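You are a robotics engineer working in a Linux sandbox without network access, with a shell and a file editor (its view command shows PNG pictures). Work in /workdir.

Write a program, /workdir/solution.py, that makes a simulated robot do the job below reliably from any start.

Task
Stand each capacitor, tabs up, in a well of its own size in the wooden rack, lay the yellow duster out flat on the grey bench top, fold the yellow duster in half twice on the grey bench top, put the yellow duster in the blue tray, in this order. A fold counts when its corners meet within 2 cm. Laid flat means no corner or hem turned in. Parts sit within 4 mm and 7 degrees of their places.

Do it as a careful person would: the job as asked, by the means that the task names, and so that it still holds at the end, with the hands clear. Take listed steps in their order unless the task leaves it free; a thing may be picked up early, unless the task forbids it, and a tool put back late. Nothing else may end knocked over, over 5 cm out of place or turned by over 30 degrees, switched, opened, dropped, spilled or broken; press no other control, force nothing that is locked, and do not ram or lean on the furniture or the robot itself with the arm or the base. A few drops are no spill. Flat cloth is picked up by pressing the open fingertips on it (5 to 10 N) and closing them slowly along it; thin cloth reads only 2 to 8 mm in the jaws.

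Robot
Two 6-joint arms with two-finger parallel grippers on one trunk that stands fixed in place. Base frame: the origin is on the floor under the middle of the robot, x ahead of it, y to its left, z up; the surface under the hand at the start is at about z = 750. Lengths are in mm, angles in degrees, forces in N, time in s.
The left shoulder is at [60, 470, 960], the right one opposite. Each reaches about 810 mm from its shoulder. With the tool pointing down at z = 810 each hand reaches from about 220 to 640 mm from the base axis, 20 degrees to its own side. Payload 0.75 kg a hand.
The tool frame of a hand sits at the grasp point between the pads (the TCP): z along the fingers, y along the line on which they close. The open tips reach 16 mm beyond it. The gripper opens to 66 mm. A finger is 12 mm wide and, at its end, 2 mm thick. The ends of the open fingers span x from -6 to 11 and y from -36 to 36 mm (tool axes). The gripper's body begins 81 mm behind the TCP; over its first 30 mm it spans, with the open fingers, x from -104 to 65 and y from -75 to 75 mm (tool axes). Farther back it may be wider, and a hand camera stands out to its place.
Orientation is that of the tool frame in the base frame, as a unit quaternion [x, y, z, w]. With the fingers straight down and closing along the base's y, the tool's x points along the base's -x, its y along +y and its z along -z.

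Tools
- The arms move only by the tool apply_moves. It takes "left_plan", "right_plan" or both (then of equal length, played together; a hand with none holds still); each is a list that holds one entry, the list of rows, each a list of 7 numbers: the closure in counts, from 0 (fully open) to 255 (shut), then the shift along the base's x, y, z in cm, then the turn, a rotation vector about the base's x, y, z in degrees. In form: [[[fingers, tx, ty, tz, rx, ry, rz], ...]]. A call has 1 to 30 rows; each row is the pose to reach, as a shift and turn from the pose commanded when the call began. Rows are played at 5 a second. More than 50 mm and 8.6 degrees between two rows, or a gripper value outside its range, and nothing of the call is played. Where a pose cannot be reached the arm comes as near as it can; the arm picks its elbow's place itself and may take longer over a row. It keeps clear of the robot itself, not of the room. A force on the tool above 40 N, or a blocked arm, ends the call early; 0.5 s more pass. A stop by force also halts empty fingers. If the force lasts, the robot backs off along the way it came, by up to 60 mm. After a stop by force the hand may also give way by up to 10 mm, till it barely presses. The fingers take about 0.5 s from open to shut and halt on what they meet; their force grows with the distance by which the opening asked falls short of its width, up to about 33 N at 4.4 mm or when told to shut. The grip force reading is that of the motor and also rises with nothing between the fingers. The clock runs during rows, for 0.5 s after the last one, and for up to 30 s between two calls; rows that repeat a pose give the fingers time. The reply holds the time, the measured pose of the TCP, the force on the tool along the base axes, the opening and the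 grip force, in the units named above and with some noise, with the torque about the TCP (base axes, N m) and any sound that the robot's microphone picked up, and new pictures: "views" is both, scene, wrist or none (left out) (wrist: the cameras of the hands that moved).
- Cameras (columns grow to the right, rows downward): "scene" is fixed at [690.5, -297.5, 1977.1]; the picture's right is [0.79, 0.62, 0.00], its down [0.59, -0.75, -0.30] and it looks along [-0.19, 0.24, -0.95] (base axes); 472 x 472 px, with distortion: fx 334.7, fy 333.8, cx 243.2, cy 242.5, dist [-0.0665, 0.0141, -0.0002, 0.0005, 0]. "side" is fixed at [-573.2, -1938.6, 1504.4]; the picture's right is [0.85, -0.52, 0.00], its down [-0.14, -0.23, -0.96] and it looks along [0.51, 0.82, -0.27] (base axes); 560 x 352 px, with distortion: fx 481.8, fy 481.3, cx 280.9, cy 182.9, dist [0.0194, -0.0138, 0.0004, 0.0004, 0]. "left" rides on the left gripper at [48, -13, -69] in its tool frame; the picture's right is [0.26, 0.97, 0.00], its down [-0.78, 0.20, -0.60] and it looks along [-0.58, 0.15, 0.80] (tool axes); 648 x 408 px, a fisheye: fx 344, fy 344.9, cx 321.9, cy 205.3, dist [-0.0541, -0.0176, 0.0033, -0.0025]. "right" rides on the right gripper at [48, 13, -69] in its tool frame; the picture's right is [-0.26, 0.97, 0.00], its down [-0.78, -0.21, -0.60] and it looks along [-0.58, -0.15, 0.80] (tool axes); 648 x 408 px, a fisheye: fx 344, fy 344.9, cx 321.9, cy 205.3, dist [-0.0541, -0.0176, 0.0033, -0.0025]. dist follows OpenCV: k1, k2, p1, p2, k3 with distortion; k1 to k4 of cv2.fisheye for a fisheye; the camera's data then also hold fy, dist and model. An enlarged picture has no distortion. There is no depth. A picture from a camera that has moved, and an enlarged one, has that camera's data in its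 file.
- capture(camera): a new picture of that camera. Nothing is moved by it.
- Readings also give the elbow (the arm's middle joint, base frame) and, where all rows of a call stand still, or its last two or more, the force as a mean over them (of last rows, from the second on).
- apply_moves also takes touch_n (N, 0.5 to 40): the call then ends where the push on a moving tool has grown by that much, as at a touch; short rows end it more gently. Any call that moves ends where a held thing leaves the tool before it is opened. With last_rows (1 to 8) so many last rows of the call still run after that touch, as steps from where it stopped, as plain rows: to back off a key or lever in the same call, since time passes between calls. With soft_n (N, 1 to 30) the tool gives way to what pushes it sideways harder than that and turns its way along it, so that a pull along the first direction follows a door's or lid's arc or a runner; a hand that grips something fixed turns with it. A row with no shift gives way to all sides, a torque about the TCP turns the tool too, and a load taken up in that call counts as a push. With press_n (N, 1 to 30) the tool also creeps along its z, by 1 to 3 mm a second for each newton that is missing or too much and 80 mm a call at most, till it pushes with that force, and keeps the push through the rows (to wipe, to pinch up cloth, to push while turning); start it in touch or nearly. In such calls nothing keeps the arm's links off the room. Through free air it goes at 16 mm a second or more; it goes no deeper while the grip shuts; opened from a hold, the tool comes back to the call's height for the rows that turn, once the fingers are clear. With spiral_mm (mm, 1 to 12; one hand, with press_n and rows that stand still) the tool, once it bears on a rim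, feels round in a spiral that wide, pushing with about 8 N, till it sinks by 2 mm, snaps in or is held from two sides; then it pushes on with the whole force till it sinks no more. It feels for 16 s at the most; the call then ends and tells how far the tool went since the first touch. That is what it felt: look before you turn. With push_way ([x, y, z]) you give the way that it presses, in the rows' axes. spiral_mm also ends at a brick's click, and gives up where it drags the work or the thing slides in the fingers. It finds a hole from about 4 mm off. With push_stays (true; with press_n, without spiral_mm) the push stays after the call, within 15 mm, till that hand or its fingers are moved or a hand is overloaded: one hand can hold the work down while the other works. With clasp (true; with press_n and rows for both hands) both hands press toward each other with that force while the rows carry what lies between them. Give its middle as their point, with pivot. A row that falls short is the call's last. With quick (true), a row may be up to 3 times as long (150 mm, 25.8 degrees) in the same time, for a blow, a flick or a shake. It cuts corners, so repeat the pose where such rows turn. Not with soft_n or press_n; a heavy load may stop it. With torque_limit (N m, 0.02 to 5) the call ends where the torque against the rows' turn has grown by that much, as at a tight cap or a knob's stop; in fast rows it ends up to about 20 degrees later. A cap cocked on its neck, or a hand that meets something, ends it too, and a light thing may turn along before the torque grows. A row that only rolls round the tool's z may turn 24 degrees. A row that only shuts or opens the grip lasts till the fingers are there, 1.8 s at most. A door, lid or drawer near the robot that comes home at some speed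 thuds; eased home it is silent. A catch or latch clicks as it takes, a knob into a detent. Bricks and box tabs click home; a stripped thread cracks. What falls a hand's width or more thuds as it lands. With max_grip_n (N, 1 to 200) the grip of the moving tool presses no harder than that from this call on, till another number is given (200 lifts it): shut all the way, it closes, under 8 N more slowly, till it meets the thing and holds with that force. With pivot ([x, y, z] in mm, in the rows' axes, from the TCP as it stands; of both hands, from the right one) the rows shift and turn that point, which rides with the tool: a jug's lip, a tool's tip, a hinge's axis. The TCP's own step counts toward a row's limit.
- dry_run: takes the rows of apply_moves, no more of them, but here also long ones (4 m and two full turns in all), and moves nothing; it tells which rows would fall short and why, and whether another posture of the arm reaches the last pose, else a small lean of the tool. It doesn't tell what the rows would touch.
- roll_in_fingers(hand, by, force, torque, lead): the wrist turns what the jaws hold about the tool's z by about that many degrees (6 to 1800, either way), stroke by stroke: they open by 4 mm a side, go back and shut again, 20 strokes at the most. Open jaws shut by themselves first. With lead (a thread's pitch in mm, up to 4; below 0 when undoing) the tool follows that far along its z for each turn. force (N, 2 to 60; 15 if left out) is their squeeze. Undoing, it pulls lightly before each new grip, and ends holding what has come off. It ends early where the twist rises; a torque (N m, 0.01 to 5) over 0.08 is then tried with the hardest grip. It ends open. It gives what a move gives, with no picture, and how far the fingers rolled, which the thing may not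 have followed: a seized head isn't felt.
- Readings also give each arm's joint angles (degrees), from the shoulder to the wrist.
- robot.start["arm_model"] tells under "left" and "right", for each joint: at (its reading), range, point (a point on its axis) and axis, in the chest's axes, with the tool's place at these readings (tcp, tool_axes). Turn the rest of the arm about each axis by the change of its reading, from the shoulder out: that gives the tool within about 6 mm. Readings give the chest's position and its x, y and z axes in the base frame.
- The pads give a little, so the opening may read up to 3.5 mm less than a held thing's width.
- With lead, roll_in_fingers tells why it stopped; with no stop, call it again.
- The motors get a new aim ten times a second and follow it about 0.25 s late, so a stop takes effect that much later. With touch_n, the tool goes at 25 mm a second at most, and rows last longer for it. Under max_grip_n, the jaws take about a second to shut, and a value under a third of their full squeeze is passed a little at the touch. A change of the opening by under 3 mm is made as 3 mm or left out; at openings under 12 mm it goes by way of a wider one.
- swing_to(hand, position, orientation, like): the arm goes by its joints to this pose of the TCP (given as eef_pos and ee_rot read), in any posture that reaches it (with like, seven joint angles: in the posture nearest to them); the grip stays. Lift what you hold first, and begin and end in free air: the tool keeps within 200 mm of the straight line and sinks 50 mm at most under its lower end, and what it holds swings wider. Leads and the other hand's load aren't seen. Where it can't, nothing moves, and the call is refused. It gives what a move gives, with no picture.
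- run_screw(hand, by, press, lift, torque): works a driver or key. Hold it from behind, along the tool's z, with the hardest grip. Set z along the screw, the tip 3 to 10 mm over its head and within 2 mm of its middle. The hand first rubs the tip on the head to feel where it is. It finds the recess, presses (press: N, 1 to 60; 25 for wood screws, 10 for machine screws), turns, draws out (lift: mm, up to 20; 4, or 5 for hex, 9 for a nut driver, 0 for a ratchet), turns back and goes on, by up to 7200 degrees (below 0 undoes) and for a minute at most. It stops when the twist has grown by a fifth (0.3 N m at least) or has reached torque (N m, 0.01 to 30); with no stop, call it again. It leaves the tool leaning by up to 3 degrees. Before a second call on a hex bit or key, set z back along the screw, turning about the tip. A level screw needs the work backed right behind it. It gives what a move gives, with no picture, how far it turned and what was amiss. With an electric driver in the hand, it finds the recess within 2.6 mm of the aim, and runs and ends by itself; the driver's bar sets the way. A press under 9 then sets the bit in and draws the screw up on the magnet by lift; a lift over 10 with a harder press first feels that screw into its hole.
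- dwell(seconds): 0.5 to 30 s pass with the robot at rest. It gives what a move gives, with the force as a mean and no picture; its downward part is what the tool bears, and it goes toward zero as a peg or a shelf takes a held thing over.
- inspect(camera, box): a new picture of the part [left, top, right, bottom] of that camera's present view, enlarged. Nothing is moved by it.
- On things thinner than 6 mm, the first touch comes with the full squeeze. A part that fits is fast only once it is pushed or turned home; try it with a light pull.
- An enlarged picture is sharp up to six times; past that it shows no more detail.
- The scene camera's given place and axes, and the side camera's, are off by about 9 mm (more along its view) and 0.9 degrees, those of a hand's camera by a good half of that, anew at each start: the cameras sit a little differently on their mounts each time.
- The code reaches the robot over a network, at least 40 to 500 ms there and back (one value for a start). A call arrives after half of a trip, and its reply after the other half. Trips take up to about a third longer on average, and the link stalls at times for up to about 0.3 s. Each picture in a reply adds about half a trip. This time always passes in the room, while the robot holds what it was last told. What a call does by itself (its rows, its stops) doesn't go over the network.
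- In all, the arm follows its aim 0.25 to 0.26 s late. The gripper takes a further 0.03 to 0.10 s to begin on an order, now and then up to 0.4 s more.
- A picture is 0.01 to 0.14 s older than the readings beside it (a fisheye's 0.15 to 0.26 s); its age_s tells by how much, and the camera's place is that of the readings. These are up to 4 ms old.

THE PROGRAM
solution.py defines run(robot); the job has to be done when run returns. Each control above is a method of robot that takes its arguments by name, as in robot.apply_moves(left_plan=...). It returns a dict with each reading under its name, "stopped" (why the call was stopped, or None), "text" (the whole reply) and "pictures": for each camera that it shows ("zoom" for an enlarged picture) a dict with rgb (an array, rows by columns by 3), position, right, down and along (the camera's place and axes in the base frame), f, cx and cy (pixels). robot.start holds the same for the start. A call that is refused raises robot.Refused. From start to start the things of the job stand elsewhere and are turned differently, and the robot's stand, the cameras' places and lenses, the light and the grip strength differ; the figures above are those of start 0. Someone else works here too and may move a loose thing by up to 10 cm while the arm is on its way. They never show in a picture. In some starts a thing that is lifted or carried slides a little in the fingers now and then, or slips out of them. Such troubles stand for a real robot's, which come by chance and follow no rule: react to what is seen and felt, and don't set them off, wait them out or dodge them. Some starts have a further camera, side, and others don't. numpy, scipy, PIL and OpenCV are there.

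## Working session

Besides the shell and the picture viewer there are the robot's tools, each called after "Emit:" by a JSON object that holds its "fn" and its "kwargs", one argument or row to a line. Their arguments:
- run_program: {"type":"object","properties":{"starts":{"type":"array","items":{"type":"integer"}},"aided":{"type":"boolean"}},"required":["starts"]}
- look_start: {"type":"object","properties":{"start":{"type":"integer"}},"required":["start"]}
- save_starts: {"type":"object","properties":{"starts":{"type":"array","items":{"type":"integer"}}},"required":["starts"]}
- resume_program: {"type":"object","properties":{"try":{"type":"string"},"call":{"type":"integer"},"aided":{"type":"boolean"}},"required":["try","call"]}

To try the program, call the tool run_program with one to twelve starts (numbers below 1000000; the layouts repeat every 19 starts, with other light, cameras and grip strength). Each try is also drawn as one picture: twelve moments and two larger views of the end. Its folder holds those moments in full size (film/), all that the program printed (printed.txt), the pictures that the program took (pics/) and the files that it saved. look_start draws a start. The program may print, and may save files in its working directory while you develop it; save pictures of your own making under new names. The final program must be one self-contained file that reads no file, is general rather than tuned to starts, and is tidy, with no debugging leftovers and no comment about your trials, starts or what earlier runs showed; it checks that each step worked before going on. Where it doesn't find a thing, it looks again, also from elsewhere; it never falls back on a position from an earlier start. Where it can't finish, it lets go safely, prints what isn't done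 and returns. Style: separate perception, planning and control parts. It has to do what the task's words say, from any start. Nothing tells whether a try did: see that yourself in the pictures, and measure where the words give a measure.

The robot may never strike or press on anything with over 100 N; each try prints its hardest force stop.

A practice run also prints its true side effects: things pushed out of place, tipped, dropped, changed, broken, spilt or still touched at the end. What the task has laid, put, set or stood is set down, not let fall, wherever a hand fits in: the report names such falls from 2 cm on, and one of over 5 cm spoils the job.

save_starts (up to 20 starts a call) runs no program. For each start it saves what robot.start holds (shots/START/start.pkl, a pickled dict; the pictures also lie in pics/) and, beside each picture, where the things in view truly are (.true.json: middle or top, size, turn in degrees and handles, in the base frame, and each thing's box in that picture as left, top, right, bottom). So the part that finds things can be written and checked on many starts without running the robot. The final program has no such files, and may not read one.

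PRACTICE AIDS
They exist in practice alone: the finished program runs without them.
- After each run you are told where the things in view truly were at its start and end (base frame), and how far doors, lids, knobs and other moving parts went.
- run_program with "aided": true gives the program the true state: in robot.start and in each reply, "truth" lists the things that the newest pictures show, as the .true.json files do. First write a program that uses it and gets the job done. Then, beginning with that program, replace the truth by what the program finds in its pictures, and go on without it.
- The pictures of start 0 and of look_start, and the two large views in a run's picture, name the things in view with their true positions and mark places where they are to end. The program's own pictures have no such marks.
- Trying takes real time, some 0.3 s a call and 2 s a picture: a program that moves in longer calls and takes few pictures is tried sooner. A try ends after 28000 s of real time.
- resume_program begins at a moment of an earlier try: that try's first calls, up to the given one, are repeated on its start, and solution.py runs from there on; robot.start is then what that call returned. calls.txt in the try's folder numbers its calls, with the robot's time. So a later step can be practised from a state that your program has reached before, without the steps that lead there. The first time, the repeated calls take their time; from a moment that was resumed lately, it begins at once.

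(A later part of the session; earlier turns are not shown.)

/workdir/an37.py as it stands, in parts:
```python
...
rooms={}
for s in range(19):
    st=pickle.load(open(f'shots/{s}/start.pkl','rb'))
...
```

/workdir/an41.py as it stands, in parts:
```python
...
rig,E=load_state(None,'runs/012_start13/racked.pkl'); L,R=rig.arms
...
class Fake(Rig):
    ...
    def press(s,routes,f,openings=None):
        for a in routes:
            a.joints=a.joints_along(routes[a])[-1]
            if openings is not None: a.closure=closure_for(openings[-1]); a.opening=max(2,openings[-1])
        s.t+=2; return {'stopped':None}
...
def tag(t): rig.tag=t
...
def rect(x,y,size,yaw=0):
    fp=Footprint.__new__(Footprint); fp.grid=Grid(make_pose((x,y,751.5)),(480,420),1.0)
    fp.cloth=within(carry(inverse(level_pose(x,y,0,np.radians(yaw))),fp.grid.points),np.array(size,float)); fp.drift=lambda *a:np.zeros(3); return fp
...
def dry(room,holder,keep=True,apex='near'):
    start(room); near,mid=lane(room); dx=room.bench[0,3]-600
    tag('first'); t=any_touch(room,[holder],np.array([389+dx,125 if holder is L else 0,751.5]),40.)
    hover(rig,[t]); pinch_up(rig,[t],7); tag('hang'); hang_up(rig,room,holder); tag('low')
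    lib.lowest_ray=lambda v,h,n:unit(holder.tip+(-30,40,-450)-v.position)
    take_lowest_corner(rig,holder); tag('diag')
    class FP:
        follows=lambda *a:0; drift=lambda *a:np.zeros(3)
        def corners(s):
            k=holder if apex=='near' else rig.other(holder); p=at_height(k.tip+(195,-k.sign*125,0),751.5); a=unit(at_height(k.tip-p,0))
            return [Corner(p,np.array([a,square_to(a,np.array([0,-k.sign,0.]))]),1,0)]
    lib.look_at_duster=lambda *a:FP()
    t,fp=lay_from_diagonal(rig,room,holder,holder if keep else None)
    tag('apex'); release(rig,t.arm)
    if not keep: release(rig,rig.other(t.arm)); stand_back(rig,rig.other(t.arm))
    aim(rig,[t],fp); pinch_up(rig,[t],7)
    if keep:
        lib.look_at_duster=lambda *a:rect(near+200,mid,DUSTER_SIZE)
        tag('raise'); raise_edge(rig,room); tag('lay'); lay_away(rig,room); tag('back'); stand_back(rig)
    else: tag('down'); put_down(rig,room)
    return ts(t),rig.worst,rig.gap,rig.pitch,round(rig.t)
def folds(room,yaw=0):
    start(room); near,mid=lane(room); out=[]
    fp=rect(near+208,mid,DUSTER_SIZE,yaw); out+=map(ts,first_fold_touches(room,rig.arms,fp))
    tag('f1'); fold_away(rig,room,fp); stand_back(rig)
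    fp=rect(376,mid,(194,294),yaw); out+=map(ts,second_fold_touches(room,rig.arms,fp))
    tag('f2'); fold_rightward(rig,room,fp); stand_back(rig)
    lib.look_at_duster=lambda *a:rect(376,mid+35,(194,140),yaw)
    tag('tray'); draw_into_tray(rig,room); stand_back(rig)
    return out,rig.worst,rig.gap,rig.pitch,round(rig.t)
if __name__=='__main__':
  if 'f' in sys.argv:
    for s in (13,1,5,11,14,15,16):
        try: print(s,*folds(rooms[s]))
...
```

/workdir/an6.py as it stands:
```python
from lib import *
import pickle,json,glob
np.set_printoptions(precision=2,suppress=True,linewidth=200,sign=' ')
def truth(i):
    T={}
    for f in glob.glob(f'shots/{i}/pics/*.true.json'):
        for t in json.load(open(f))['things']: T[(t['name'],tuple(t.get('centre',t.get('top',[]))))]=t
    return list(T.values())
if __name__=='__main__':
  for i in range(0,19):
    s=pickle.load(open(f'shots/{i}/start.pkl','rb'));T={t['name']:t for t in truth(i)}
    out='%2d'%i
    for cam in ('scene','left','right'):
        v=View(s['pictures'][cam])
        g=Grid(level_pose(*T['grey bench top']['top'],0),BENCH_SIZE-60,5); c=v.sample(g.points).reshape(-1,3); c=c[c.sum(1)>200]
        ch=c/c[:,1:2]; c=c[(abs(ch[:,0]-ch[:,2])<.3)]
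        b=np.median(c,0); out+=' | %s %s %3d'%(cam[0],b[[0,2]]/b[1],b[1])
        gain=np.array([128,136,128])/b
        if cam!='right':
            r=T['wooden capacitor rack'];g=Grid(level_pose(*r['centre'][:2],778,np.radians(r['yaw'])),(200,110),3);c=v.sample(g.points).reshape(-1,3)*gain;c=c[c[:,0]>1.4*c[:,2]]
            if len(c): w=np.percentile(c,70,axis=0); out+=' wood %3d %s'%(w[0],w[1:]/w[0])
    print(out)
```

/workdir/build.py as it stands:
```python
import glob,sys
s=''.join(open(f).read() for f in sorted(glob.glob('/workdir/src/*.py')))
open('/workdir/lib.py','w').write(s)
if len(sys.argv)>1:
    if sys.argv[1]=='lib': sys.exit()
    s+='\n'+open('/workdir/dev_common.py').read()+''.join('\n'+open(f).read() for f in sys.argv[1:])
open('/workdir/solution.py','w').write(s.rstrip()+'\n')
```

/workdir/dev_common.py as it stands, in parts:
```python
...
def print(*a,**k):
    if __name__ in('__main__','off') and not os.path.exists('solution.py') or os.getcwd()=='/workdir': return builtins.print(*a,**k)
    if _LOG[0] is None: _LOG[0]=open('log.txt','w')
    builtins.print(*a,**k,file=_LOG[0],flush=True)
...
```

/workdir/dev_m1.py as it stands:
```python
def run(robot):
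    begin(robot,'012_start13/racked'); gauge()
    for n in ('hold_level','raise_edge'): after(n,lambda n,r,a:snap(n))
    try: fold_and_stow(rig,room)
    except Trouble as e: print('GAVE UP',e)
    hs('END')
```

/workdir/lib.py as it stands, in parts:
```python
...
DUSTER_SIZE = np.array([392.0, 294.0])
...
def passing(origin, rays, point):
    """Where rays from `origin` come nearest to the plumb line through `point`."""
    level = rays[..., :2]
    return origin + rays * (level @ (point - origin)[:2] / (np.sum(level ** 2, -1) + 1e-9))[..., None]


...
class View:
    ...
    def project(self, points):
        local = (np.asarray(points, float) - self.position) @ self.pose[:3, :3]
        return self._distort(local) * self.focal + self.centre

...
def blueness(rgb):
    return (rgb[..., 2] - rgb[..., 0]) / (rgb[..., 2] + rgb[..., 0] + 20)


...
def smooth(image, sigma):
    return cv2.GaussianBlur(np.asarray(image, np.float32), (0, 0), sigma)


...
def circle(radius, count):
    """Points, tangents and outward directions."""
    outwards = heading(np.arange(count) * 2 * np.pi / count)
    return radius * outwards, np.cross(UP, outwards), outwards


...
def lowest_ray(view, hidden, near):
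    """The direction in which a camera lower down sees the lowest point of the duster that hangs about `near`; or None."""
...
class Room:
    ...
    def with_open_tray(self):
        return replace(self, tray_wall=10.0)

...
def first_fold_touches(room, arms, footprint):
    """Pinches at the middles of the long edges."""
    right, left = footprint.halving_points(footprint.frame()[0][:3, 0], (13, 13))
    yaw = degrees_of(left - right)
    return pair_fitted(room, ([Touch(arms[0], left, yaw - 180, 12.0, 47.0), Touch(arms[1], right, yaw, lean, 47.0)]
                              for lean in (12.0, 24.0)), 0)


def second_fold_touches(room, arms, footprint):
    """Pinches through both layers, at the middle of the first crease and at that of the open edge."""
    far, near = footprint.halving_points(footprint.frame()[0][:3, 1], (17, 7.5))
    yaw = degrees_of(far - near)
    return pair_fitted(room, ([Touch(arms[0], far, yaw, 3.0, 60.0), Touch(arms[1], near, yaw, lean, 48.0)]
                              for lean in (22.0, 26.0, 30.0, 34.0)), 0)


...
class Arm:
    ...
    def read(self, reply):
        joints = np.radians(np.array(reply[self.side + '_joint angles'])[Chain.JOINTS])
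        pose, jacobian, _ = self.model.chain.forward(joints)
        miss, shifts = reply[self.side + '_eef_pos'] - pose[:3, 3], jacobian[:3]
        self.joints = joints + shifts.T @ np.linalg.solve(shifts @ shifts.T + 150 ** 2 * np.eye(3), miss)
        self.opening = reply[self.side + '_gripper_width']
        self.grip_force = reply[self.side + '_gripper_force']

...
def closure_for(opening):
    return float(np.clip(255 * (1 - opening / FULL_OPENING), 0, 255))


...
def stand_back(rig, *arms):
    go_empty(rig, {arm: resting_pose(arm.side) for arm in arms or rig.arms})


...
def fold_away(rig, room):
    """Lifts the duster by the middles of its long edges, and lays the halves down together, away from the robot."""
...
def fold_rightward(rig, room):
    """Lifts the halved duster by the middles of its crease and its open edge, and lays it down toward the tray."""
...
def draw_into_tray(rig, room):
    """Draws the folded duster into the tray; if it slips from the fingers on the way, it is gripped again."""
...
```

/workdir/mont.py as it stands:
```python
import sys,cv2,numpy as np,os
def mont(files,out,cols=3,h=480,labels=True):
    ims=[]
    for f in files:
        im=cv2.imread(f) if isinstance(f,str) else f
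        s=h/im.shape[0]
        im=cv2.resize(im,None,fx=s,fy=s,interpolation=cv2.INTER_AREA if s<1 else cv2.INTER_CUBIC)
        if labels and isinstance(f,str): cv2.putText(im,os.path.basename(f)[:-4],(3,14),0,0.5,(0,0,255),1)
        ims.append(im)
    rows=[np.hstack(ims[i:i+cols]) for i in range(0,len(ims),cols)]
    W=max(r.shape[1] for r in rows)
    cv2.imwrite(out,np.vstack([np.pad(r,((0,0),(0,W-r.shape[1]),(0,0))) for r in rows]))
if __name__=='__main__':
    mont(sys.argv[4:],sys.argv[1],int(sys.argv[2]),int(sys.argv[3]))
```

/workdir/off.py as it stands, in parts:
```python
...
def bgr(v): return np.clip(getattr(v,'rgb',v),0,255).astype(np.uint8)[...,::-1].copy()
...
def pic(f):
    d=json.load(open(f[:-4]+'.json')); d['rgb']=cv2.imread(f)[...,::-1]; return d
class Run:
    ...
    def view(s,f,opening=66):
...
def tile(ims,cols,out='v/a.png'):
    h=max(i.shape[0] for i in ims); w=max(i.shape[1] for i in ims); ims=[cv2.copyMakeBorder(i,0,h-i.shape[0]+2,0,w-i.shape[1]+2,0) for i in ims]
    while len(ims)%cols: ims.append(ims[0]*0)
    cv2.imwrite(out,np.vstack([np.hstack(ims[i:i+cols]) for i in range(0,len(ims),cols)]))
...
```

```bash
cd /workdir && python3 - <<'EOF'
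s=open('an41.py').read()
a=s.index("    fp=rect(near+208"); b=s.index("    return out,rig.worst")
s=s[:a]+'''    def see(fp): lib.look_afresh=lambda *a:(stand_back(rig),fp)[1]; return fp
    lib.lies_flat=lambda fp:True; lib.TWO_LAYERS=0
    fp=see(rect(near+208,mid,DUSTER_SIZE,yaw)); out+=map(ts,first_fold_touches(room,rig.arms,fp))
    tag('f1'); fold_away(rig,room)
    fp=see(rect(372,mid,(198,298),yaw)); out+=map(ts,second_fold_touches(room,rig.arms,fp))
    tag('f2'); fold_rightward(rig,room)
    fps=[rect(372,mid+35,(200,150),yaw),rect(*room.tray[:2,3]+(0,90),(200,150),yaw),rect(*room.tray[:2,3]+(0,90),(200,150),yaw),rect(*room.tray[:2,3],(200,150),yaw)]
    lib.look_afresh=lambda *a:(stand_back(rig),fps.pop(0))[1]
    tag('tray'); rig.room=room.with_open_tray(); draw_into_tray(rig,room)
'''+s[b:]
s=s.replace("a.closure=closure_for(openings[-1]); a.opening=max(2,openings[-1])","o=np.max(openings[-1]); a.closure=closure_for(o); a.opening=max(2,o)")
s=s.replace("lib.look_at_duster=lambda *a:rect(near+200,mid,DUSTER_SIZE)","lib.look_afresh=lambda *a:(stand_back(rig),rect(near+200,mid,DUSTER_SIZE))[1]")
s=s.replace("for s in (13,1,5,11,14,15,16):","for s in range(19):")
open('an41.py','w').write(s)
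EOF
(time python3 an41.py f) 2>&1 | sed 's/array//g; s/np.float64//g' | cut -c1-260
```

```text
0 [('l', ([ 468.,  163.]), -90, 6), ('r', ([ 468., -103.]), 90, 12), ('l', ([ 453.,   30.]), 0, 6), ('r', ([ 282.,   30.]), 0, 19)] (5, 'f2', 'right', ([ 286.,   30.,  756.])) (16, 'f2') (23, 'f2', 'right') 106
1 [('l', ([ 468.,  163.]), -90, -21), ('r', ([ 468., -103.]), 90, 12), ('l', ([ 453.,   30.]), 0, 6), ('r', ([ 282.,   30.]), 0, 19)] (2, 'f1', 'left', ([ 463.,  163.,  769.])) (14, 'f1') (23, 'f2', 'right') 106
2 [('l', ([ 444.,  163.]), -90, 12), ('r', ([ 444., -103.]), 90, 12), ('l', ([ 453.,   30.]), 0, 6), ('r', ([ 282.,   30.]), 0, 19)] (5, 'f2', 'right', ([ 286.,   30.,  756.])) (16, 'f2') (23, 'f2', 'right') 106
3 [('l', ([ 468.,  163.]), -90, 12), ('r', ([ 468., -103.]), 90, 12), ('l', ([ 453.,   30.]), 0, 6), ('r', ([ 282.,   30.]), 0, 19)] (5, 'f2', 'right', ([ 286.,   30.,  756.])) (16, 'f2') (23, 'f2', 'right') 106
4 [('l', ([ 468.,  163.]), -90, 12), ('r', ([ 468., -103.]), 90, 12), ('l', ([ 453.,   30.]), 0, 6), ('r', ([ 282.,   30.]), 0, 19)] (5, 'f2', 'right', ([ 286.,   30.,  756.])) (16, 'f2') (23, 'f2', 'right') 106
5 [('l', ([ 468.,  158.]), -90, 12), ('r', ([ 468., -108.]), 90, 12), ('l', ([ 453.,   25.]), 0, 9), ('r', ([ 282.,   25.]), 0, 19)] (5, 'f2', 'right', ([ 286.,   25.,  756.])) (16, 'f2') (23, 'f2', 'right') 106
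6 [('l', ([ 468.,  163.]), -90, 12), ('r', ([ 468., -103.]), 90, 12), ('l', ([ 453.,   30.]), 0, 6), ('r', ([ 282.,   30.]), 0, 19)] (5, 'f2', 'right', ([ 286.,   30.,  756.])) (16, 'f2') (23, 'f2', 'right') 106
7 [('l', ([ 468.,  163.]), -90, 12), ('r', ([ 468., -103.]), 90, 12), ('l', ([ 453.,   30.]), 0, 6), ('r', ([ 282.,   30.]), 0, 19)] (5, 'f2', 'right', ([ 286.,   30.,  756.])) (16, 'f2') (23, 'f2', 'right') 106
8 [('l', ([ 444.,  163.]), -90, 12), ('r', ([ 444., -103.]), 90, 12), ('l', ([ 453.,   30.]), 0, 6), ('r', ([ 282.,   30.]), 0, 19)] (5, 'f2', 'right', ([ 286.,   30.,  756.])) (16, 'f2') (23, 'f2', 'right') 106
9 [('l', ([ 468.,  163.]), -90, 12), ('r', ([ 468., -103.]), 90, 12), ('l', ([ 453.,   30.]), 0, 6), ('r', ([ 282.,   30.]), 0, 19)] (5, 'f2', 'right', ([ 286.,   30.,  756.])) (16, 'f2') (23, 'f2', 'right') 106
10 [('l', ([ 444.,  163.]), -90, 12), ('r', ([ 444., -103.]), 90, 12), ('l', ([ 453.,   30.]), 0, 6), ('r', ([ 282.,   30.]), 0, 19)] (5, 'f2', 'right', ([ 286.,   30.,  756.])) (16, 'f2') (23, 'f2', 'right') 106
11 [('l', ([ 444.,  163.]), -90, 12), ('r', ([ 444., -103.]), 90, 12), ('l', ([ 453.,   30.]), 0, 6), ('r', ([ 282.,   30.]), 0, 19)] (5, 'f2', 'right', ([ 286.,   30.,  756.])) (16, 'f2') (23, 'f2', 'right') 106
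12 [('l', ([ 468.,  163.]), -90, 12), ('r', ([ 468., -103.]), 90, 12), ('l', ([ 453.,   30.]), 0, 6), ('r', ([ 282.,   30.]), 0, 19)] (5, 'f2', 'right', ([ 286.,   30.,  756.])) (16, 'f2') (23, 'f2', 'right') 106
13 [('l', ([ 468.,  163.]), -90, 12), ('r', ([ 468., -103.]), 90, 12), ('l', ([ 453.,   30.]), 0, 6), ('r', ([ 282.,   30.]), 0, 19)] (5, 'f2', 'right', ([ 286.,   30.,  756.])) (16, 'f2') (23, 'f2', 'right') 106
14 [('l', ([ 468.,  158.]), -90, 12), ('r', ([ 468., -108.]), 90, 12), ('l', ([ 453.,   25.]), 0, 9), ('r', ([ 282.,   25.]), 0, 19)] (5, 'f2', 'right', ([ 286.,   25.,  756.])) (16, 'f2') (23, 'f2', 'right') 106
15 [('l', ([ 468.,  163.]), -90, 12), ('r', ([ 468., -103.]), 90, 12), ('l', ([ 453.,   30.]), 0, 6), ('r', ([ 282.,   30.]), 0, 19)] (5, 'f2', 'right', ([ 286.,   30.,  756.])) (16, 'f2') (23, 'f2', 'right') 106
16 [('l', ([ 444.,  163.]), -90, 12), ('r', ([ 444., -103.]), 90, 12), ('l', ([ 453.,   30.]), 0, 6), ('r', ([ 282.,   30.]), 0, 19)] (5, 'f2', 'right', ([ 286.,   30.,  756.])) (16, 'f2') (23, 'f2', 'right') 106
17 [('l', ([ 444.,  163.]), -90, 12), ('r', ([ 444., -103.]), 90, 12), ('l', ([ 453.,   30.]), 0, 6), ('r', ([ 282.,   30.]), 0, 19)] (5, 'f2', 'right', ([ 286.,   30.,  756.])) (16, 'f2') (23, 'f2', 'right') 106
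18 [('l', ([ 444.,  163.]), -90, 12), ('r', ([ 444., -103.]), 90, 12), ('l', ([ 453.,   30.]), 0, 6), ('r', ([ 282.,   30.]), 0, 19)] (5, 'f2', 'right', ([ 286.,   30.,  756.])) (16, 'f2') (23, 'f2', 'right') 106

real	0m47.999s
user	0m55.184s
sys	0m0.384s
```

```bash
cd /workdir && python3 build.py dev_m0.py dev_m1.py && python3 -c "import ast;ast.parse(open('solution.py').read())"
```

```text
(no output)
```

Emit:
{"fn": "resume_program", "kwargs": {
  "try": "012_start13",
  "call": 267,
  "aided": true
}}

```text
start 13: the program crashed; ended at 1099 s after 350 calls; force stops 0; side effects: duster is still touched; picture: runs/079_start13/film.png
truly, at the start (base frame, mm): wooden capacitor rack middle [621.0, 366.0, 764.0], turned -72.0 degrees; blue capacitor middle [427.0, 353.0, 782.0], turned -123.0 degrees; blue capacitor middle [353.0, 551.0, 782.0], turned -109.0 degrees; white capacitor middle [352.0, 221.0, 785.0], turned -55.0 degrees; white capacitor middle [349.0, 462.0, 785.0], turned -62.0 degrees; silver capacitor middle [417.0, 456.0, 789.0], turned -81.0 degrees; silver capacitor middle [478.0, 445.0, 789.0], turned -80.0 degrees; black capacitor middle [476.0, 505.0, 793.0], turned -93.0 degrees; black capacitor middle [310.0, 282.0, 793.0], turned -96.0 degrees; yellow duster middle [431.0, 66.0, 768.0], its own corners [[517.0, 90.0, 751.0], [569.0, 37.0, 763.0], [298.0, 75.0, 752.0], [399.0, 164.0, 751.0]], 26% lying open; grey bench top top [600.0, 115.0, 750.0], turned 90.0 degrees; duster tray top [450.0, -250.0, 754.0], turned -90.0 degrees; blue tray middle [450.0, -250.0, 765.0], turned -90.0 degrees
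truly, at the end (base frame, mm): wooden capacitor rack middle [622.0, 366.0, 764.0], turned -72.0 degrees; blue capacitor middle [630.0, 461.0, 790.0], turned -113.0 degrees; blue capacitor middle [575.0, 443.0, 790.0], turned -139.0 degrees; white capacitor middle [592.0, 392.0, 793.0], turned -25.0 degrees; white capacitor middle [647.0, 409.0, 793.0], turned -52.0 degrees; silver capacitor middle [608.0, 337.0, 797.0], turned -89.0 degrees; silver capacitor middle [664.0, 354.0, 797.0], turned -111.0 degrees; black capacitor middle [682.0, 296.0, 801.0], turned -73.0 degrees; black capacitor middle [627.0, 278.0, 801.0], turned -117.0 degrees; yellow duster middle [396.0, 0.0, 1161.0], its own corners [[350.0, 8.0, 1134.0], [390.0, -19.0, 1375.0], [415.0, -64.0, 1039.0], [379.0, 49.0, 941.0]], 14% lying open; grey bench top top [600.0, 115.0, 750.0], turned 90.0 degrees; duster tray top [450.0, -250.0, 754.0], turned -90.0 degrees; blue tray middle [450.0, -250.0, 765.0], turned -90.0 degrees
)
           ~^^^^^^^^
  File "solution.py", line 2464, in find_lowest_corner
    rig.go(arm, level_hand(arm, tip - 15 * UP, 165, yaw), speed=200)
    ~~~~~~^^^^^^^^^^^^^^^^^^^^^^^^^^^^^^^^^^^^^^^^^^^^^^^^^^^^^^^^^^
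  File "solution.py", line 1940, in go
    self.move({arm: poses}, **manner)
    ~~~~~~~~~^^^^^^^^^^^^^^^^^^^^^^^^
  File "solution.py", line 1923, in move
    tracks = [arm.joints_along(poses) for arm, poses in zip(arms, timed)]
              ~~~~~~~~~~~~~~~~^^^^^^^
  File "solution.py", line 1803, in joints_along
    raise Trouble(f'the {self.side} arm does not reach {np.round(pose[:3, 3])}')
<run_path>.Trouble: the left arm does not reach [ 484.   54.  832.]

During handling of the above exception, another exception occurred:

Traceback (most recent call last):
  File "solution.py", line 2802, in run
    try: fold_and_stow(rig,room)
         ~~~~~~~~~~~~~^^^^^^^^^^
  File "solution.py", line 2682, in fold_and_stow
    lay_out_flat(rig, room)
    ~~~~~~~~~~~~^^^^^^^^^^^
  File "solution.py", line 2793, in g
    r=f(*a,**k); fn(n,r,a); return r
  File "solution.py", line 2612, in lay_out_flat
    put_down(rig, room)
    ~~~~~~~~^^^^^^^^^^^
  File "solution.py", line 2741, in g
    try: r=f(*a,**k)
           ~^^^^^^^^
  File "solution.py", line 2585, in put_down
    stand_back(rig, arm)
    ~~~~~~~~~~^^^^^^^^^^
  File "solution.py", line 2359, in stand_back
    go_empty(rig, {arm: resting_pose(arm.side) for arm in arms or rig.arms})
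    ~~~~~~~~^^^^^^^^^^^^^^^^^^^^^^^^^^^^^^^^^^^^^^^^^^^^^^^^^^^^^^^^^^^^^^^^
  File "solution.py", line 2354, in go_empty
    rig.move({arm: [high_pose(arm, arm.pose), *joint_route(arm, high_pose(arm, arm.pose), high_pose(arm, pose)), pose]
                                               ~~~~~~~~~~~^^^^^^^^^^^^^^^^^^^^^^^^^^^^^^^^^^^^^^^^^^^^^^^^^^^^^
  File "solution.py", line 1475, in joint_route
    joints = [arm.model.joints_for(pose) for pose in (start, end)]
              ~~~~~~~~~~~~~~~~~~~~^^^^^^
  File "solution.py", line 1071, in joints_for
    pose = inverse(self._base()) @ pose @ make_pose(-self.errors[self.FLANGE])
           ~~~~~~~~~~~~~~~~~~~~~~^~~~~~
ValueError: matmul: Input operand 1 does not have enough dimensions (has 0, gufunc core with signature (n?,k),(k,m?)->(n?,m?) requires 1)
```

```bash
cd /workdir; cut -c1-330 runs/079_start13/log.txt; ls runs/079_start13/pics | tr '\n' ' '
```

```text
gauge [ 1.84 -3.68  0.    0.    0.   -0.03]
  follow_furniture call 270 t 436.4 ([451, -256], [624, 362])
  look_at_duster call 271 t 436.4 area 30.0 frame [270, 177] [400, 162]/0.39/2 truth [[519, 86, 751], [571, 33, 763], [300, 71, 752], [401, 160, 751]] spread 274
  lies_flat call 271 t 436.4 False
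  first_touch call 271 t 436.4 left [389, 125] yaw 7 lean 5
  pinch_up call 278 t 452.4 L[390, 128, 763] 2.4 R[278, -440, 1004] 65.9
  hang_up call 280 t 464.2 L[397, 34, 1376] 2.4 R[416, -178, 928] 65.9
  find_lowest_corner call 293 t 478.1 [455, -130, 888] truth [404, 31, 943]
  find_lowest_corner call 309 t 499.1 [454, -128, 889] truth [403, 31, 943]
  find_lowest_corner call 325 t 519.8 [454, -128, 890] truth [403, 32, 944]
  take_lowest_corner TROUBLE the fingers miss the lowest corner call 328 t 526.7
Taking the duster up anew: the fingers miss the lowest corner.
  put_down call 334 t 546.5 L[258, 501, 1023] 30.2 R[278, -439, 1005] 65.9
  follow_furniture call 336 t 547.7 ([451, -256], [624, 362])
  look_at_duster call 337 t 547.7 area 26.8 frame [139, 290] [506, -15]/0.33/2 [417, -69]/0.20/4 [490, -51]/0.16/2 [337, 141]/-0.05/1 truth [[338, -24, 751], [483, -15, 751], [386, 98, 751], [324, 132, 767]] spread 217
  lies_flat call 337 t 547.7 False
  far_corner_touches call 337 t 547.7 None
  first_touch call 337 t 547.7 right [477, -39] yaw -24 lean 5
  pinch_up call 344 t 568.0 L[257, 500, 1024] 30.2 R[478, -41, 759] 3.5
  hang_up call 346 t 579.6 L[412, 203, 930] 65.9 R[396, -13, 1375] 3.5
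  find_lowest_corner call 359 t 593.3 [421, -171, 825] truth [346, 0, 954]
  take_lowest_corner TROUBLE the left arm does not reach [ 424. -145.  844.] call 359 t 593.3
Taking the duster up anew: the left arm does not reach [ 424. -145.  844.].
  put_down call 366 t 614.6 L[259, 499, 1025] 65.9 R[274, -442, 1000] 30.5
  follow_furniture call 368 t 615.9 ([451, -256], [624, 362])
  look_at_duster call 369 t 615.9 area 26.3 frame [157, 258] [374, 99]/0.80/4 [414, 18]/0.76/1 [366, -58]/0.30/3 truth [[364, -104, 752], [301, -74, 760], [366, -59, 754], [382, 56, 751]] spread 161
  lies_flat call 369 t 615.9 False
  far_corner_touches call 369 t 615.9 None
  first_touch call 369 t 615.9 left [377, 61] yaw 30 lean 5
  pinch_up TROUBLE the duster is not in the fingers call 377 t 637.4
Taking the duster up anew: the duster is not in the fingers.
  put_down call 380 t 644.0 L[258, 500, 1025] 44.8 R[277, -439, 1004] 45.4
  follow_furniture call 382 t 645.3 ([451, -256], [624, 362])
  look_at_duster call 383 t 645.3 area 26.4 frame [159, 254] [419, 9]/0.59/1 [365, -62]/0.27/2 truth [[364, -104, 752], [301, -74, 760], [365, -62, 754], [373, 41, 751]] spread 145
  lies_flat call 383 t 645.3 False
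  first_touch call 383 t 645.3 left [397, 40] yaw 12 lean 5
  pinch_up call 390 t 662.0 L[399, 39, 766] 1.9 R[278, -440, 1005] 45.4
  hang_up call 392 t 673.8 L[395, 35, 1381] 1.9 R[413, -179, 937] 65.9
  find_lowest_corner call 405 t 687.5 [408, -135, 921] truth [345, 24, 979]
  find_lowest_corner call 421 t 708.3 [410, -134, 921] truth [345, 25, 979]
  find_lowest_corner call 437 t 729.0 [409, -134, 921] truth [345, 25, 980]
  take_lowest_corner TROUBLE the fingers miss the lowest corner call 440 t 735.9
Taking the duster up anew: the fingers miss the lowest corner.
  put_down call 446 t 755.9 L[257, 499, 1027] 30.0 R[276, -439, 1003] 65.9
  follow_furniture call 448 t 757.2 ([451, -256], [624, 362])
  look_at_duster call 449 t 757.2 area 23.8 frame [147, 254] [266, 116]/0.24/6 [455, -67]/0.22/2 [387, 85]/0.17/5 truth [[468, -38, 751], [372, -22, 751], [350, 68, 751], [344, 115, 754]] spread 197
  lies_flat call 449 t 757.2 False
  far_corner_touches call 449 t 757.2 None
  first_touch call 449 t 757.2 right [440, -40] yaw 49 lean 5
  pinch_up call 456 t 772.8 L[260, 500, 1026] 30.0 R[441, -37, 769] 4.3
  hang_up call 458 t 784.0 L[409, 196, 937] 65.9 R[389, -19, 1385] 4.1
  find_lowest_corner call 471 t 797.8 [385, -191, 852] truth [350, -40, 1007]
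  take_lowest_corner TROUBLE the left arm does not reach [ 386. -183.  870.] call 471 t 797.8
Taking the duster up anew: the left arm does not reach [ 386. -183.  870.].
  put_down call 478 t 819.0 L[258, 501, 1024] 65.9 R[279, -441, 1004] 30.0
  follow_furniture call 480 t 820.2 ([451, -256], [624, 362])
  look_at_duster call 481 t 820.2 area 22.5 frame [167, 171] [215, 7]/0.23/2 [263, 61]/0.21/1 [369, -85]/0.18/1 truth [[312, -56, 793], [357, 23, 787], [361, 13, 751], [378, 47, 769]] spread 125
  lies_flat call 481 t 820.2 False
  far_corner_touches call 481 t 820.2 None
  first_touch call 481 t 820.2 left [306, 59] yaw -59 lean 5
  pinch_up call 488 t 840.8 L[306, 57, 762] 2.4 R[278, -441, 1005] 30.0
  hang_up call 490 t 852.4 L[393, 34, 1380] 2.4 R[410, -178, 937] 65.9
  find_lowest_corner call 499 t 861.9 [431, -40, 1020] truth [435, -43, 1021]
  find_lowest_corner call 511 t 879.1 [431, -42, 1020] truth [434, -43, 1021]
  find_lowest_corner call 523 t 896.1 [430, -43, 1020] truth [433, -43, 1021]
  take_lowest_corner TROUBLE the fingers miss the lowest corner call 526 t 903.7
Taking the duster up anew: the fingers miss the lowest corner.
  put_down call 532 t 923.9 L[260, 498, 1025] 30.5 R[279, -440, 1004] 65.9
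  follow_furniture call 534 t 925.2 ([451, -256], [624, 362])
  look_at_duster call 535 t 925.2 area 22.9 frame [160, 220] [282, 140]/0.13/3 [363, 159]/0.12/6 [462, 52]/0.07/0 truth [[382, -13, 751], [463, -8, 752], [360, 113, 753], [360, 155, 763]] spread 193
  lies_flat call 535 t 925.2 False
  first_touch call 535 t 925.2 left [303, 124] yaw -55 lean 5
  pinch_up call 542 t 945.2 L[306, 123, 764] 3.8 R[278, -441, 1004] 65.9
  hang_up call 544 t 956.8 L[393, 34, 1381] 3.8 R[410, -181, 938] 65.9
  find_lowest_corner call 549 t 962.1 [471, 20, 1088] truth [475, 16, 1088]
  find_lowest_corner call 557 t 976.1 [469, 26, 1086] truth [473, 21, 1085]
  find_lowest_corner call 565 t 990.0 [469, 26, 1086] truth [473, 22, 1085]
  take_lowest_corner TROUBLE the fingers miss the lowest corner call 568 t 998.6
Taking the duster up anew: the fingers miss the lowest corner.
  put_down call 574 t 1018.5 L[259, 499, 1027] 30.0 R[278, -439, 1006] 65.6
  follow_furniture call 576 t 1019.8 ([451, -256], [624, 362])
  look_at_duster call 577 t 1019.8 area 24.4 frame [149, 239] [353, 167]/0.65/2 [356, -46]/-0.03/3 truth [[384, -25, 751], [470, 42, 752], [291, 110, 763], [344, 148, 751]] spread 192
  lies_flat call 577 t 1019.8 False
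  far_corner_touches call 577 t 1019.8 None
  first_touch call 577 t 1019.8 left [345, 129] yaw 13 lean 5
  pinch_up call 584 t 1039.5 L[349, 130, 765] 2.7 R[279, -440, 1006] 65.6
  hang_up call 586 t 1051.3 L[396, 35, 1381] 2.4 R[417, -179, 940] 65.6
  find_lowest_corner call 591 t 1056.2 [379, 2, 1000] truth [380, 0, 1001]
  find_lowest_corner call 599 t 1068.4 [375, 9, 1001] truth [375, 2, 1000]
  take_lowest_corner call 601 t 1073.1 L[397, 35, 1381] 2.4 R[374, 27, 1016] 1.9
  hold_level call 602 t 1076.8 L[391, 217, 1097] 2.7 R[389, -126, 1100] 1.9
   * hold_level call 603 [[418, -66, 1045], [387, -132, 1101], [356, 130, 856], [412, 193, 1057]] L[391, 217, 1097] 2.7 R[389, -126, 1100] 1.9
  hang_up call 607 t 1088.0 L[412, 198, 934] 65.9 R[393, -16, 1380] 1.9
  find_lowest_corner TROUBLE the left arm does not reach [ 484.   54.  832.] call 616 t 1097.3
  take_lowest_corner TROUBLE the left arm does not reach [ 484.   54.  832.] call 616 t 1097.3
Taking the duster up anew: the left arm does not reach [ 484.   54.  832.].
310_scene.json 310_scene.png 312_scene.json 312_scene.png 313_zoom.json 313_zoom.png 324_right.json 324_right.png 326_right.json 326_right.png 328_right.json 328_right.png 330_right.json 330_right.png 332_right.json 332_right.png 334_right.json 334_right.png 336_right.json 336_right.png 340_right.json 340_right.png 342_right.json 342_right.png 345_right.json 345_right.png 347_right.json 347_right.png 349_right.json 349_right.png 351_right.json 351_right.png 353_right.json 353_right.png 357_right.json 357_right.png 359_right.json 359_right.png 361_right.json 361_right.png 363_right.json 363_right.png 365_right.json 365_right.png 368_right.json 368_right.png 370_right.json 370_right.png 382_scene.json 382_scene.png 383_zoom.json 383_zoom.png 394_left.json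 394_left.png 396_left.json 396_left.png 398_left.json 398_left.png 400_left.json 400_left.png 402_left.json 402_left.png 404_left.json 404_left.png 406_left.json 406_left.png 416_scene.json 416_scene.png 417_zoom.json 417_zoom.png 430_scene.json 430_scene.png 431_zoom.json 431_zoom.png 441_right.json 441_right.png 443_right.json 443_right.png 445_right.json 445_right.png 448_right.json 448_right.png 450_right.json 450_right.png 452_right.json 452_right.png 454_right.json 454_right.png 458_right.json 458_right.png 460_right.json 460_right.png 462_right.json 462_right.png 464_right.json 464_right.png 466_right.json 466_right.png 468_right.json 468_right.png 470_right.json 470_right.png 474_right.json 474_right.png 477_right.json 477_right.png 479_right.json 479_right.png 481_right.json 481_right.png 483_right.json 483_right.png 485_right.json 485_right.png 487_right.json 487_right.png 499_scene.json 499_scene.png 500_zoom.json 500_zoom.png 510_left.json 510_left.png 512_left.json 512_left.png 514_left.json 514_left.png 516_left.json 516_left.png 518_left.json 518_left.png 520_left.json 520_left.png 523_left.json 523_left.png 532_scene.json 532_scene.png 533_zoom.json 533_zoom.png 543_right.json 543_right.png 545_right.json 545_right.png 547_right.json 547_right.png 549_right.json 549_right.png 551_right.json 551_right.png 556_right.json 556_right.png 558_right.json 558_right.png 560_right.json 560_right.png 562_right.json 562_right.png 564_right.json 564_right.png 568_right.json 568_right.png 570_right.json 570_right.png 572_right.json 572_right.png 574_right.json 574_right.png 576_right.json 576_right.png 588_scene.json 588_scene.png 589_zoom.json 589_zoom.png 599_right.json 599_right.png 601_right.json 601_right.png 603_right.json 603_right.png 607_right.json 607_right.png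 609_right.json 609_right.png 612_right.json 612_right.png 616_right.json 616_right.png 618_right.json 618_right.png 620_right.json 620_right.png 631_scene.json 631_scene.png 632_zoom.json 632_zoom.png 642_right.json 642_right.png 644_right.json 644_right.png 646_right.json 646_right.png 650_right.json 650_right.png 652_right.json 652_right.png 654_right.json 654_right.png 659_zoom.json 659_zoom.png 664_left.json 664_left.png 666_left.json 666_left.png 668_left.json 668_left.png 670_left.json 670_left.png 672_left.json 672_left.png 
```

```bash
cd /workdir && P=runs/079_start13/pics; python3 mont.py v/a.png 3 330 $P/324_right.png $P/326_right.png $P/328_right.png $P/394_left.png $P/396_left.png $P/543_right.png $P/545_right.png $P/547_right.png $P/599_right.png $P/603_right.png $P/664_left.png $P/666_left.png; grep -n "^ *\(28[0-9]\|29[0-6]\)" runs/079_start13/calls.txt | cut -c1-120 | head -20
```

```text
280:280 464.2 s apply_moves
281:281 464.4 s capture
282:282 466.4 s apply_moves
283:283 466.6 s capture
284:284 469.0 s apply_moves
285:285 469.1 s capture
286:286 471.0 s apply_moves
287:287 471.1 s capture
288:288 473.5 s apply_moves
289:289 473.7 s capture
290:290 475.5 s apply_moves
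291:291 475.7 s capture
292:292 478.1 s apply_moves
293:293 478.2 s capture
294:294 481.4 s apply_moves
295:295 482.7 s apply_moves
296:296 485.2 s apply_moves
```

View /workdir/v/a.png

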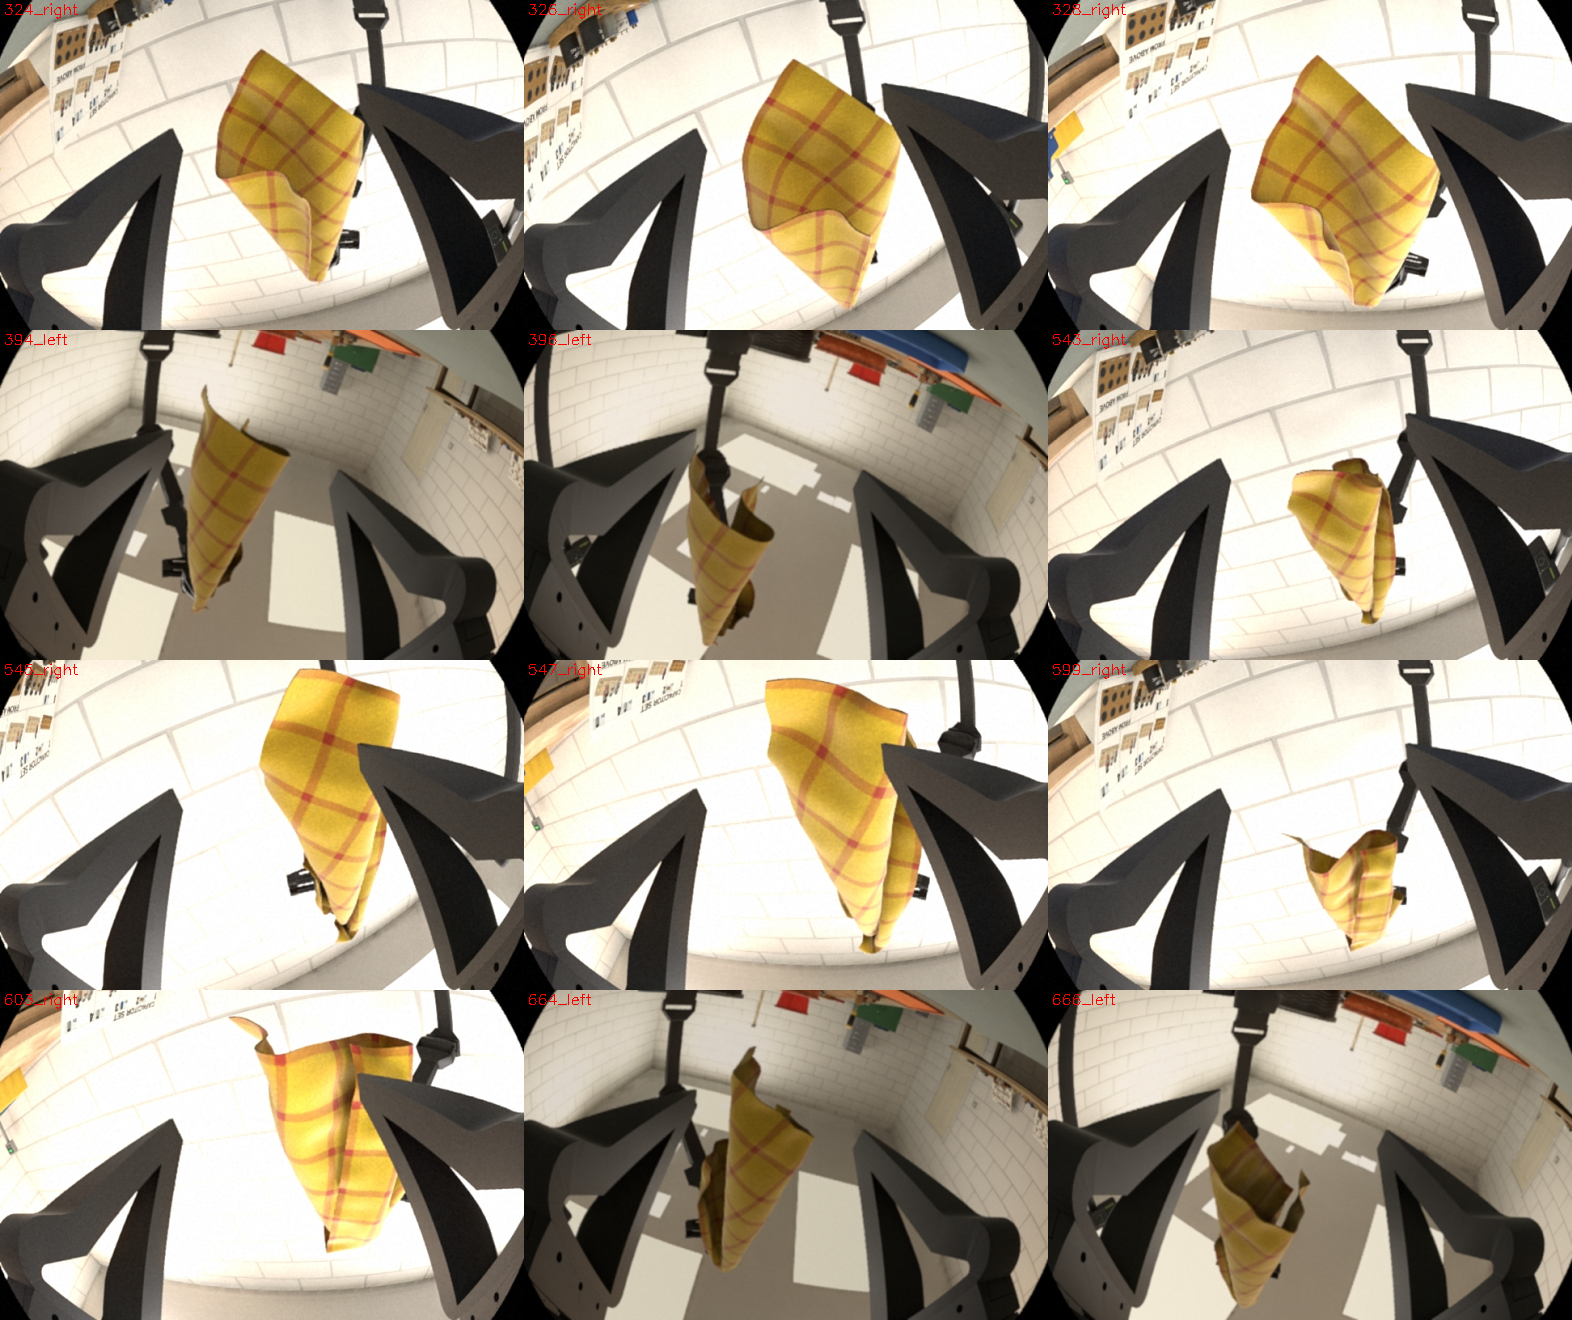

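```bash
cd /workdir && cat off.py | head -70
```

```text
from lib import *
exec(open('/workdir/dev_common.py').read())
from an6 import truth
from mont import mont
def bgr(v): return np.clip(getattr(v,'rgb',v),0,255).astype(np.uint8)[...,::-1].copy()
def dots(im,v,pts,c=(0,0,255),s=1):
    for p in v.project(pts).reshape(-1,2): cv2.circle(im,(int(round((p[0]+.5)*s*8-4)),int(round((p[1]+.5)*s*8-4))),6,c,-1,cv2.LINE_AA,3)
import json,glob,sys
def pic(f):
    d=json.load(open(f[:-4]+'.json')); d['rgb']=cv2.imread(f)[...,::-1]; return d
class Run:
    def __init__(s,run,state='racked',frm=None):
        s.dir='runs/'+run; s.rig,s.E=load_state(None,f'runs/{frm or run}/{state}.pkl'); s.room=s.E['room']
        s.files=sorted(glob.glob(s.dir+'/pics/*.png'),key=lambda f:int(f.split('/')[-1].split('_')[0]))
        s.calls=[l.split() for l in open(s.dir+'/calls.txt')]
        pc=[int(c[0]) for c in s.calls if c[-1] in('capture','inspect')]
        fs=[f for f in s.files if int(f.split('/')[-1].split('_')[0])>0]
        s.bycall=dict(zip(pc[-len(fs):],fs))
    def view(s,f,opening=66):
        if isinstance(f,int): f=s.bycall[f]
        v=View(pic(f)); nm=f.split('_')[-1][:-4]; rig=s.rig
        if nm=='side': return v
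        if np.linalg.norm(v.position-rig.scene_given[:3,3])<5:
            v.rgb*=GREY/bench_colour(v,rig.scene_colour); v=v.placed(rig.scene_pose@inverse(rig.scene_given)@v.pose); v.hidden=np.zeros(v.rgb.shape[:2],bool); v.side='scene'; return v
        arm=getattr(rig,nm); v.rgb*=GREY/bench_colour(v,arm.bench_colour)
        q=arm.model.chain.direct(v.pose@inverse(arm.model.mount)); tool=arm.model.tool(q); v=v.placed(tool@arm.model.seat); v.tool=tool; v.hidden=hidden_by_fingers(v,tool,opening); v.side=nm
        return v
    def views(s,last,n): return [s.view(c) for c in sorted(c for c in s.bycall if c<=last)[-n:]]

def draw_fp(fp,cs=None,h=420):
    im=bgr(fp.rgb); im[~fp.seen]=(90,0,90)
    for o in fp.outlines: cv2.polylines(im,[fp.grid.cell(o).round().astype(np.int32)],True,(255,0,0),1)
    for c in (fp.corners() if cs is None else cs):
        p=tuple(fp.grid.cell(c.point).round().astype(int).tolist())
        for s in c.sides: cv2.line(im,p,tuple(fp.grid.cell(c.point+30*s).round().astype(int).tolist()),(0,255,0) if c.true else (0,0,255),2)
    im=np.ascontiguousarray(im.transpose(1,0,2)[::-1,::-1]); k=h/im.shape[0]; H,W=im.shape[:2]; im=cv2.resize(im,None,fx=k,fy=k,interpolation=cv2.INTER_AREA)
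    for c in (fp.corners() if cs is None else cs):
        x,y=fp.grid.cell(c.point); cv2.putText(im,'%.2f'%c.likeness,(int((W-y)*k)-15,int((H-x)*k)-5),0,.45,(255,255,255),1,cv2.LINE_AA)
    return im
def tile(ims,cols,out='v/a.png'):
    h=max(i.shape[0] for i in ims); w=max(i.shape[1] for i in ims); ims=[cv2.copyMakeBorder(i,0,h-i.shape[0]+2,0,w-i.shape[1]+2,0) for i in ims]
    while len(ims)%cols: ims.append(ims[0]*0)
    cv2.imwrite(out,np.vstack([np.hstack(ims[i:i+cols]) for i in range(0,len(ims),cols)]))
def scene_view(f,rig):
    v=View(pic(f)); v.rgb*=GREY/bench_colour(v,rig.scene_colour); return v.placed(rig.scene_pose@inverse(rig.scene_given)@v.pose)
```

```bash
cd /workdir && cat > an60.py <<'EOF'
from off import *
r=Run('079_start13',frm='012_start13')
ims=[]
for f in '324_right 326_right 328_right 330_right 394_left 396_left 400_left 545_right 664_left 666_left 668_left 670_left'.split():
    v=r.view(f'runs/079_start13/pics/{f}.png'); near=np.array([396,34 if 'right' in f else -13,1376.])
    cloth=(blueness(smooth(v.rgb,.8))<-.22)&~v.hidden
    im=bgr(v); im[cloth]=im[cloth]//2+(0,100,0); im[v.hidden]//=2
    ray=lowest_ray(v,v.hidden,near); 
    if ray is not None:
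        p=v.project(v.position+100*ray); cv2.circle(im,tuple(p.astype(int).tolist()),9,(255,0,255),2)
    print(f,np.median(v.rgb[cloth],0),(v.rgb/np.maximum(pic(f'runs/079_start13/pics/{f}.png')['rgb'],1))[200,320],passing(v.position,ray,near))
    ims.append(cv2.resize(im,None,fx=.62,fy=.62,interpolation=cv2.INTER_AREA))
tile(ims,4)
EOF
python3 an60.py
```

```text
324_right [ 127.5    97.52   41.99] [ 0.77  0.76  0.82] [ 404.32   34.21  942.  ]
326_right [ 137.49  105.9    41.99] [ 0.77  0.76  0.82] [ 400.69   35.67  942.82]
328_right [ 142.86  109.71   51.86] [ 0.77  0.76  0.82] [472.31 -16.65 893.66]
330_right [ 129.8    99.39   45.56] [ 0.76  0.75  0.81] [ 402.88   33.39  944.44]
394_left [ 118.97   89.41   37.7 ] [ 0.93  0.94  1.08] [410.66 -12.89 883.96]
396_left [ 123.53   89.21   47.72] [ 0.96  0.97  1.11] [454.24 -21.73 824.78]
400_left [ 67.45  51.08  28.88] [ 0.61  0.62  0.7 ] [375.71 -14.63 817.59]
545_right [ 170.52  131.05   51.04] [ 0.77  0.76  0.82] [  392.9     32.3   1025.56]
664_left [ 69.58  51.07  19.98] [ 0.64  0.65  0.74] [396.65 -13.02 888.44]
666_left [ 113.1    65.44   37.45] [ 0.95  0.96  1.1 ] [467.67 -15.37 830.11]
668_left [ 100.74   68.33   34.15] [ 0.95  0.96  1.1 ] [401.25 -11.69 836.49]
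670_left [ 37.    25.6   12.86] [ 0.62  0.62  0.71] [407.9  -10.17 814.48]
```

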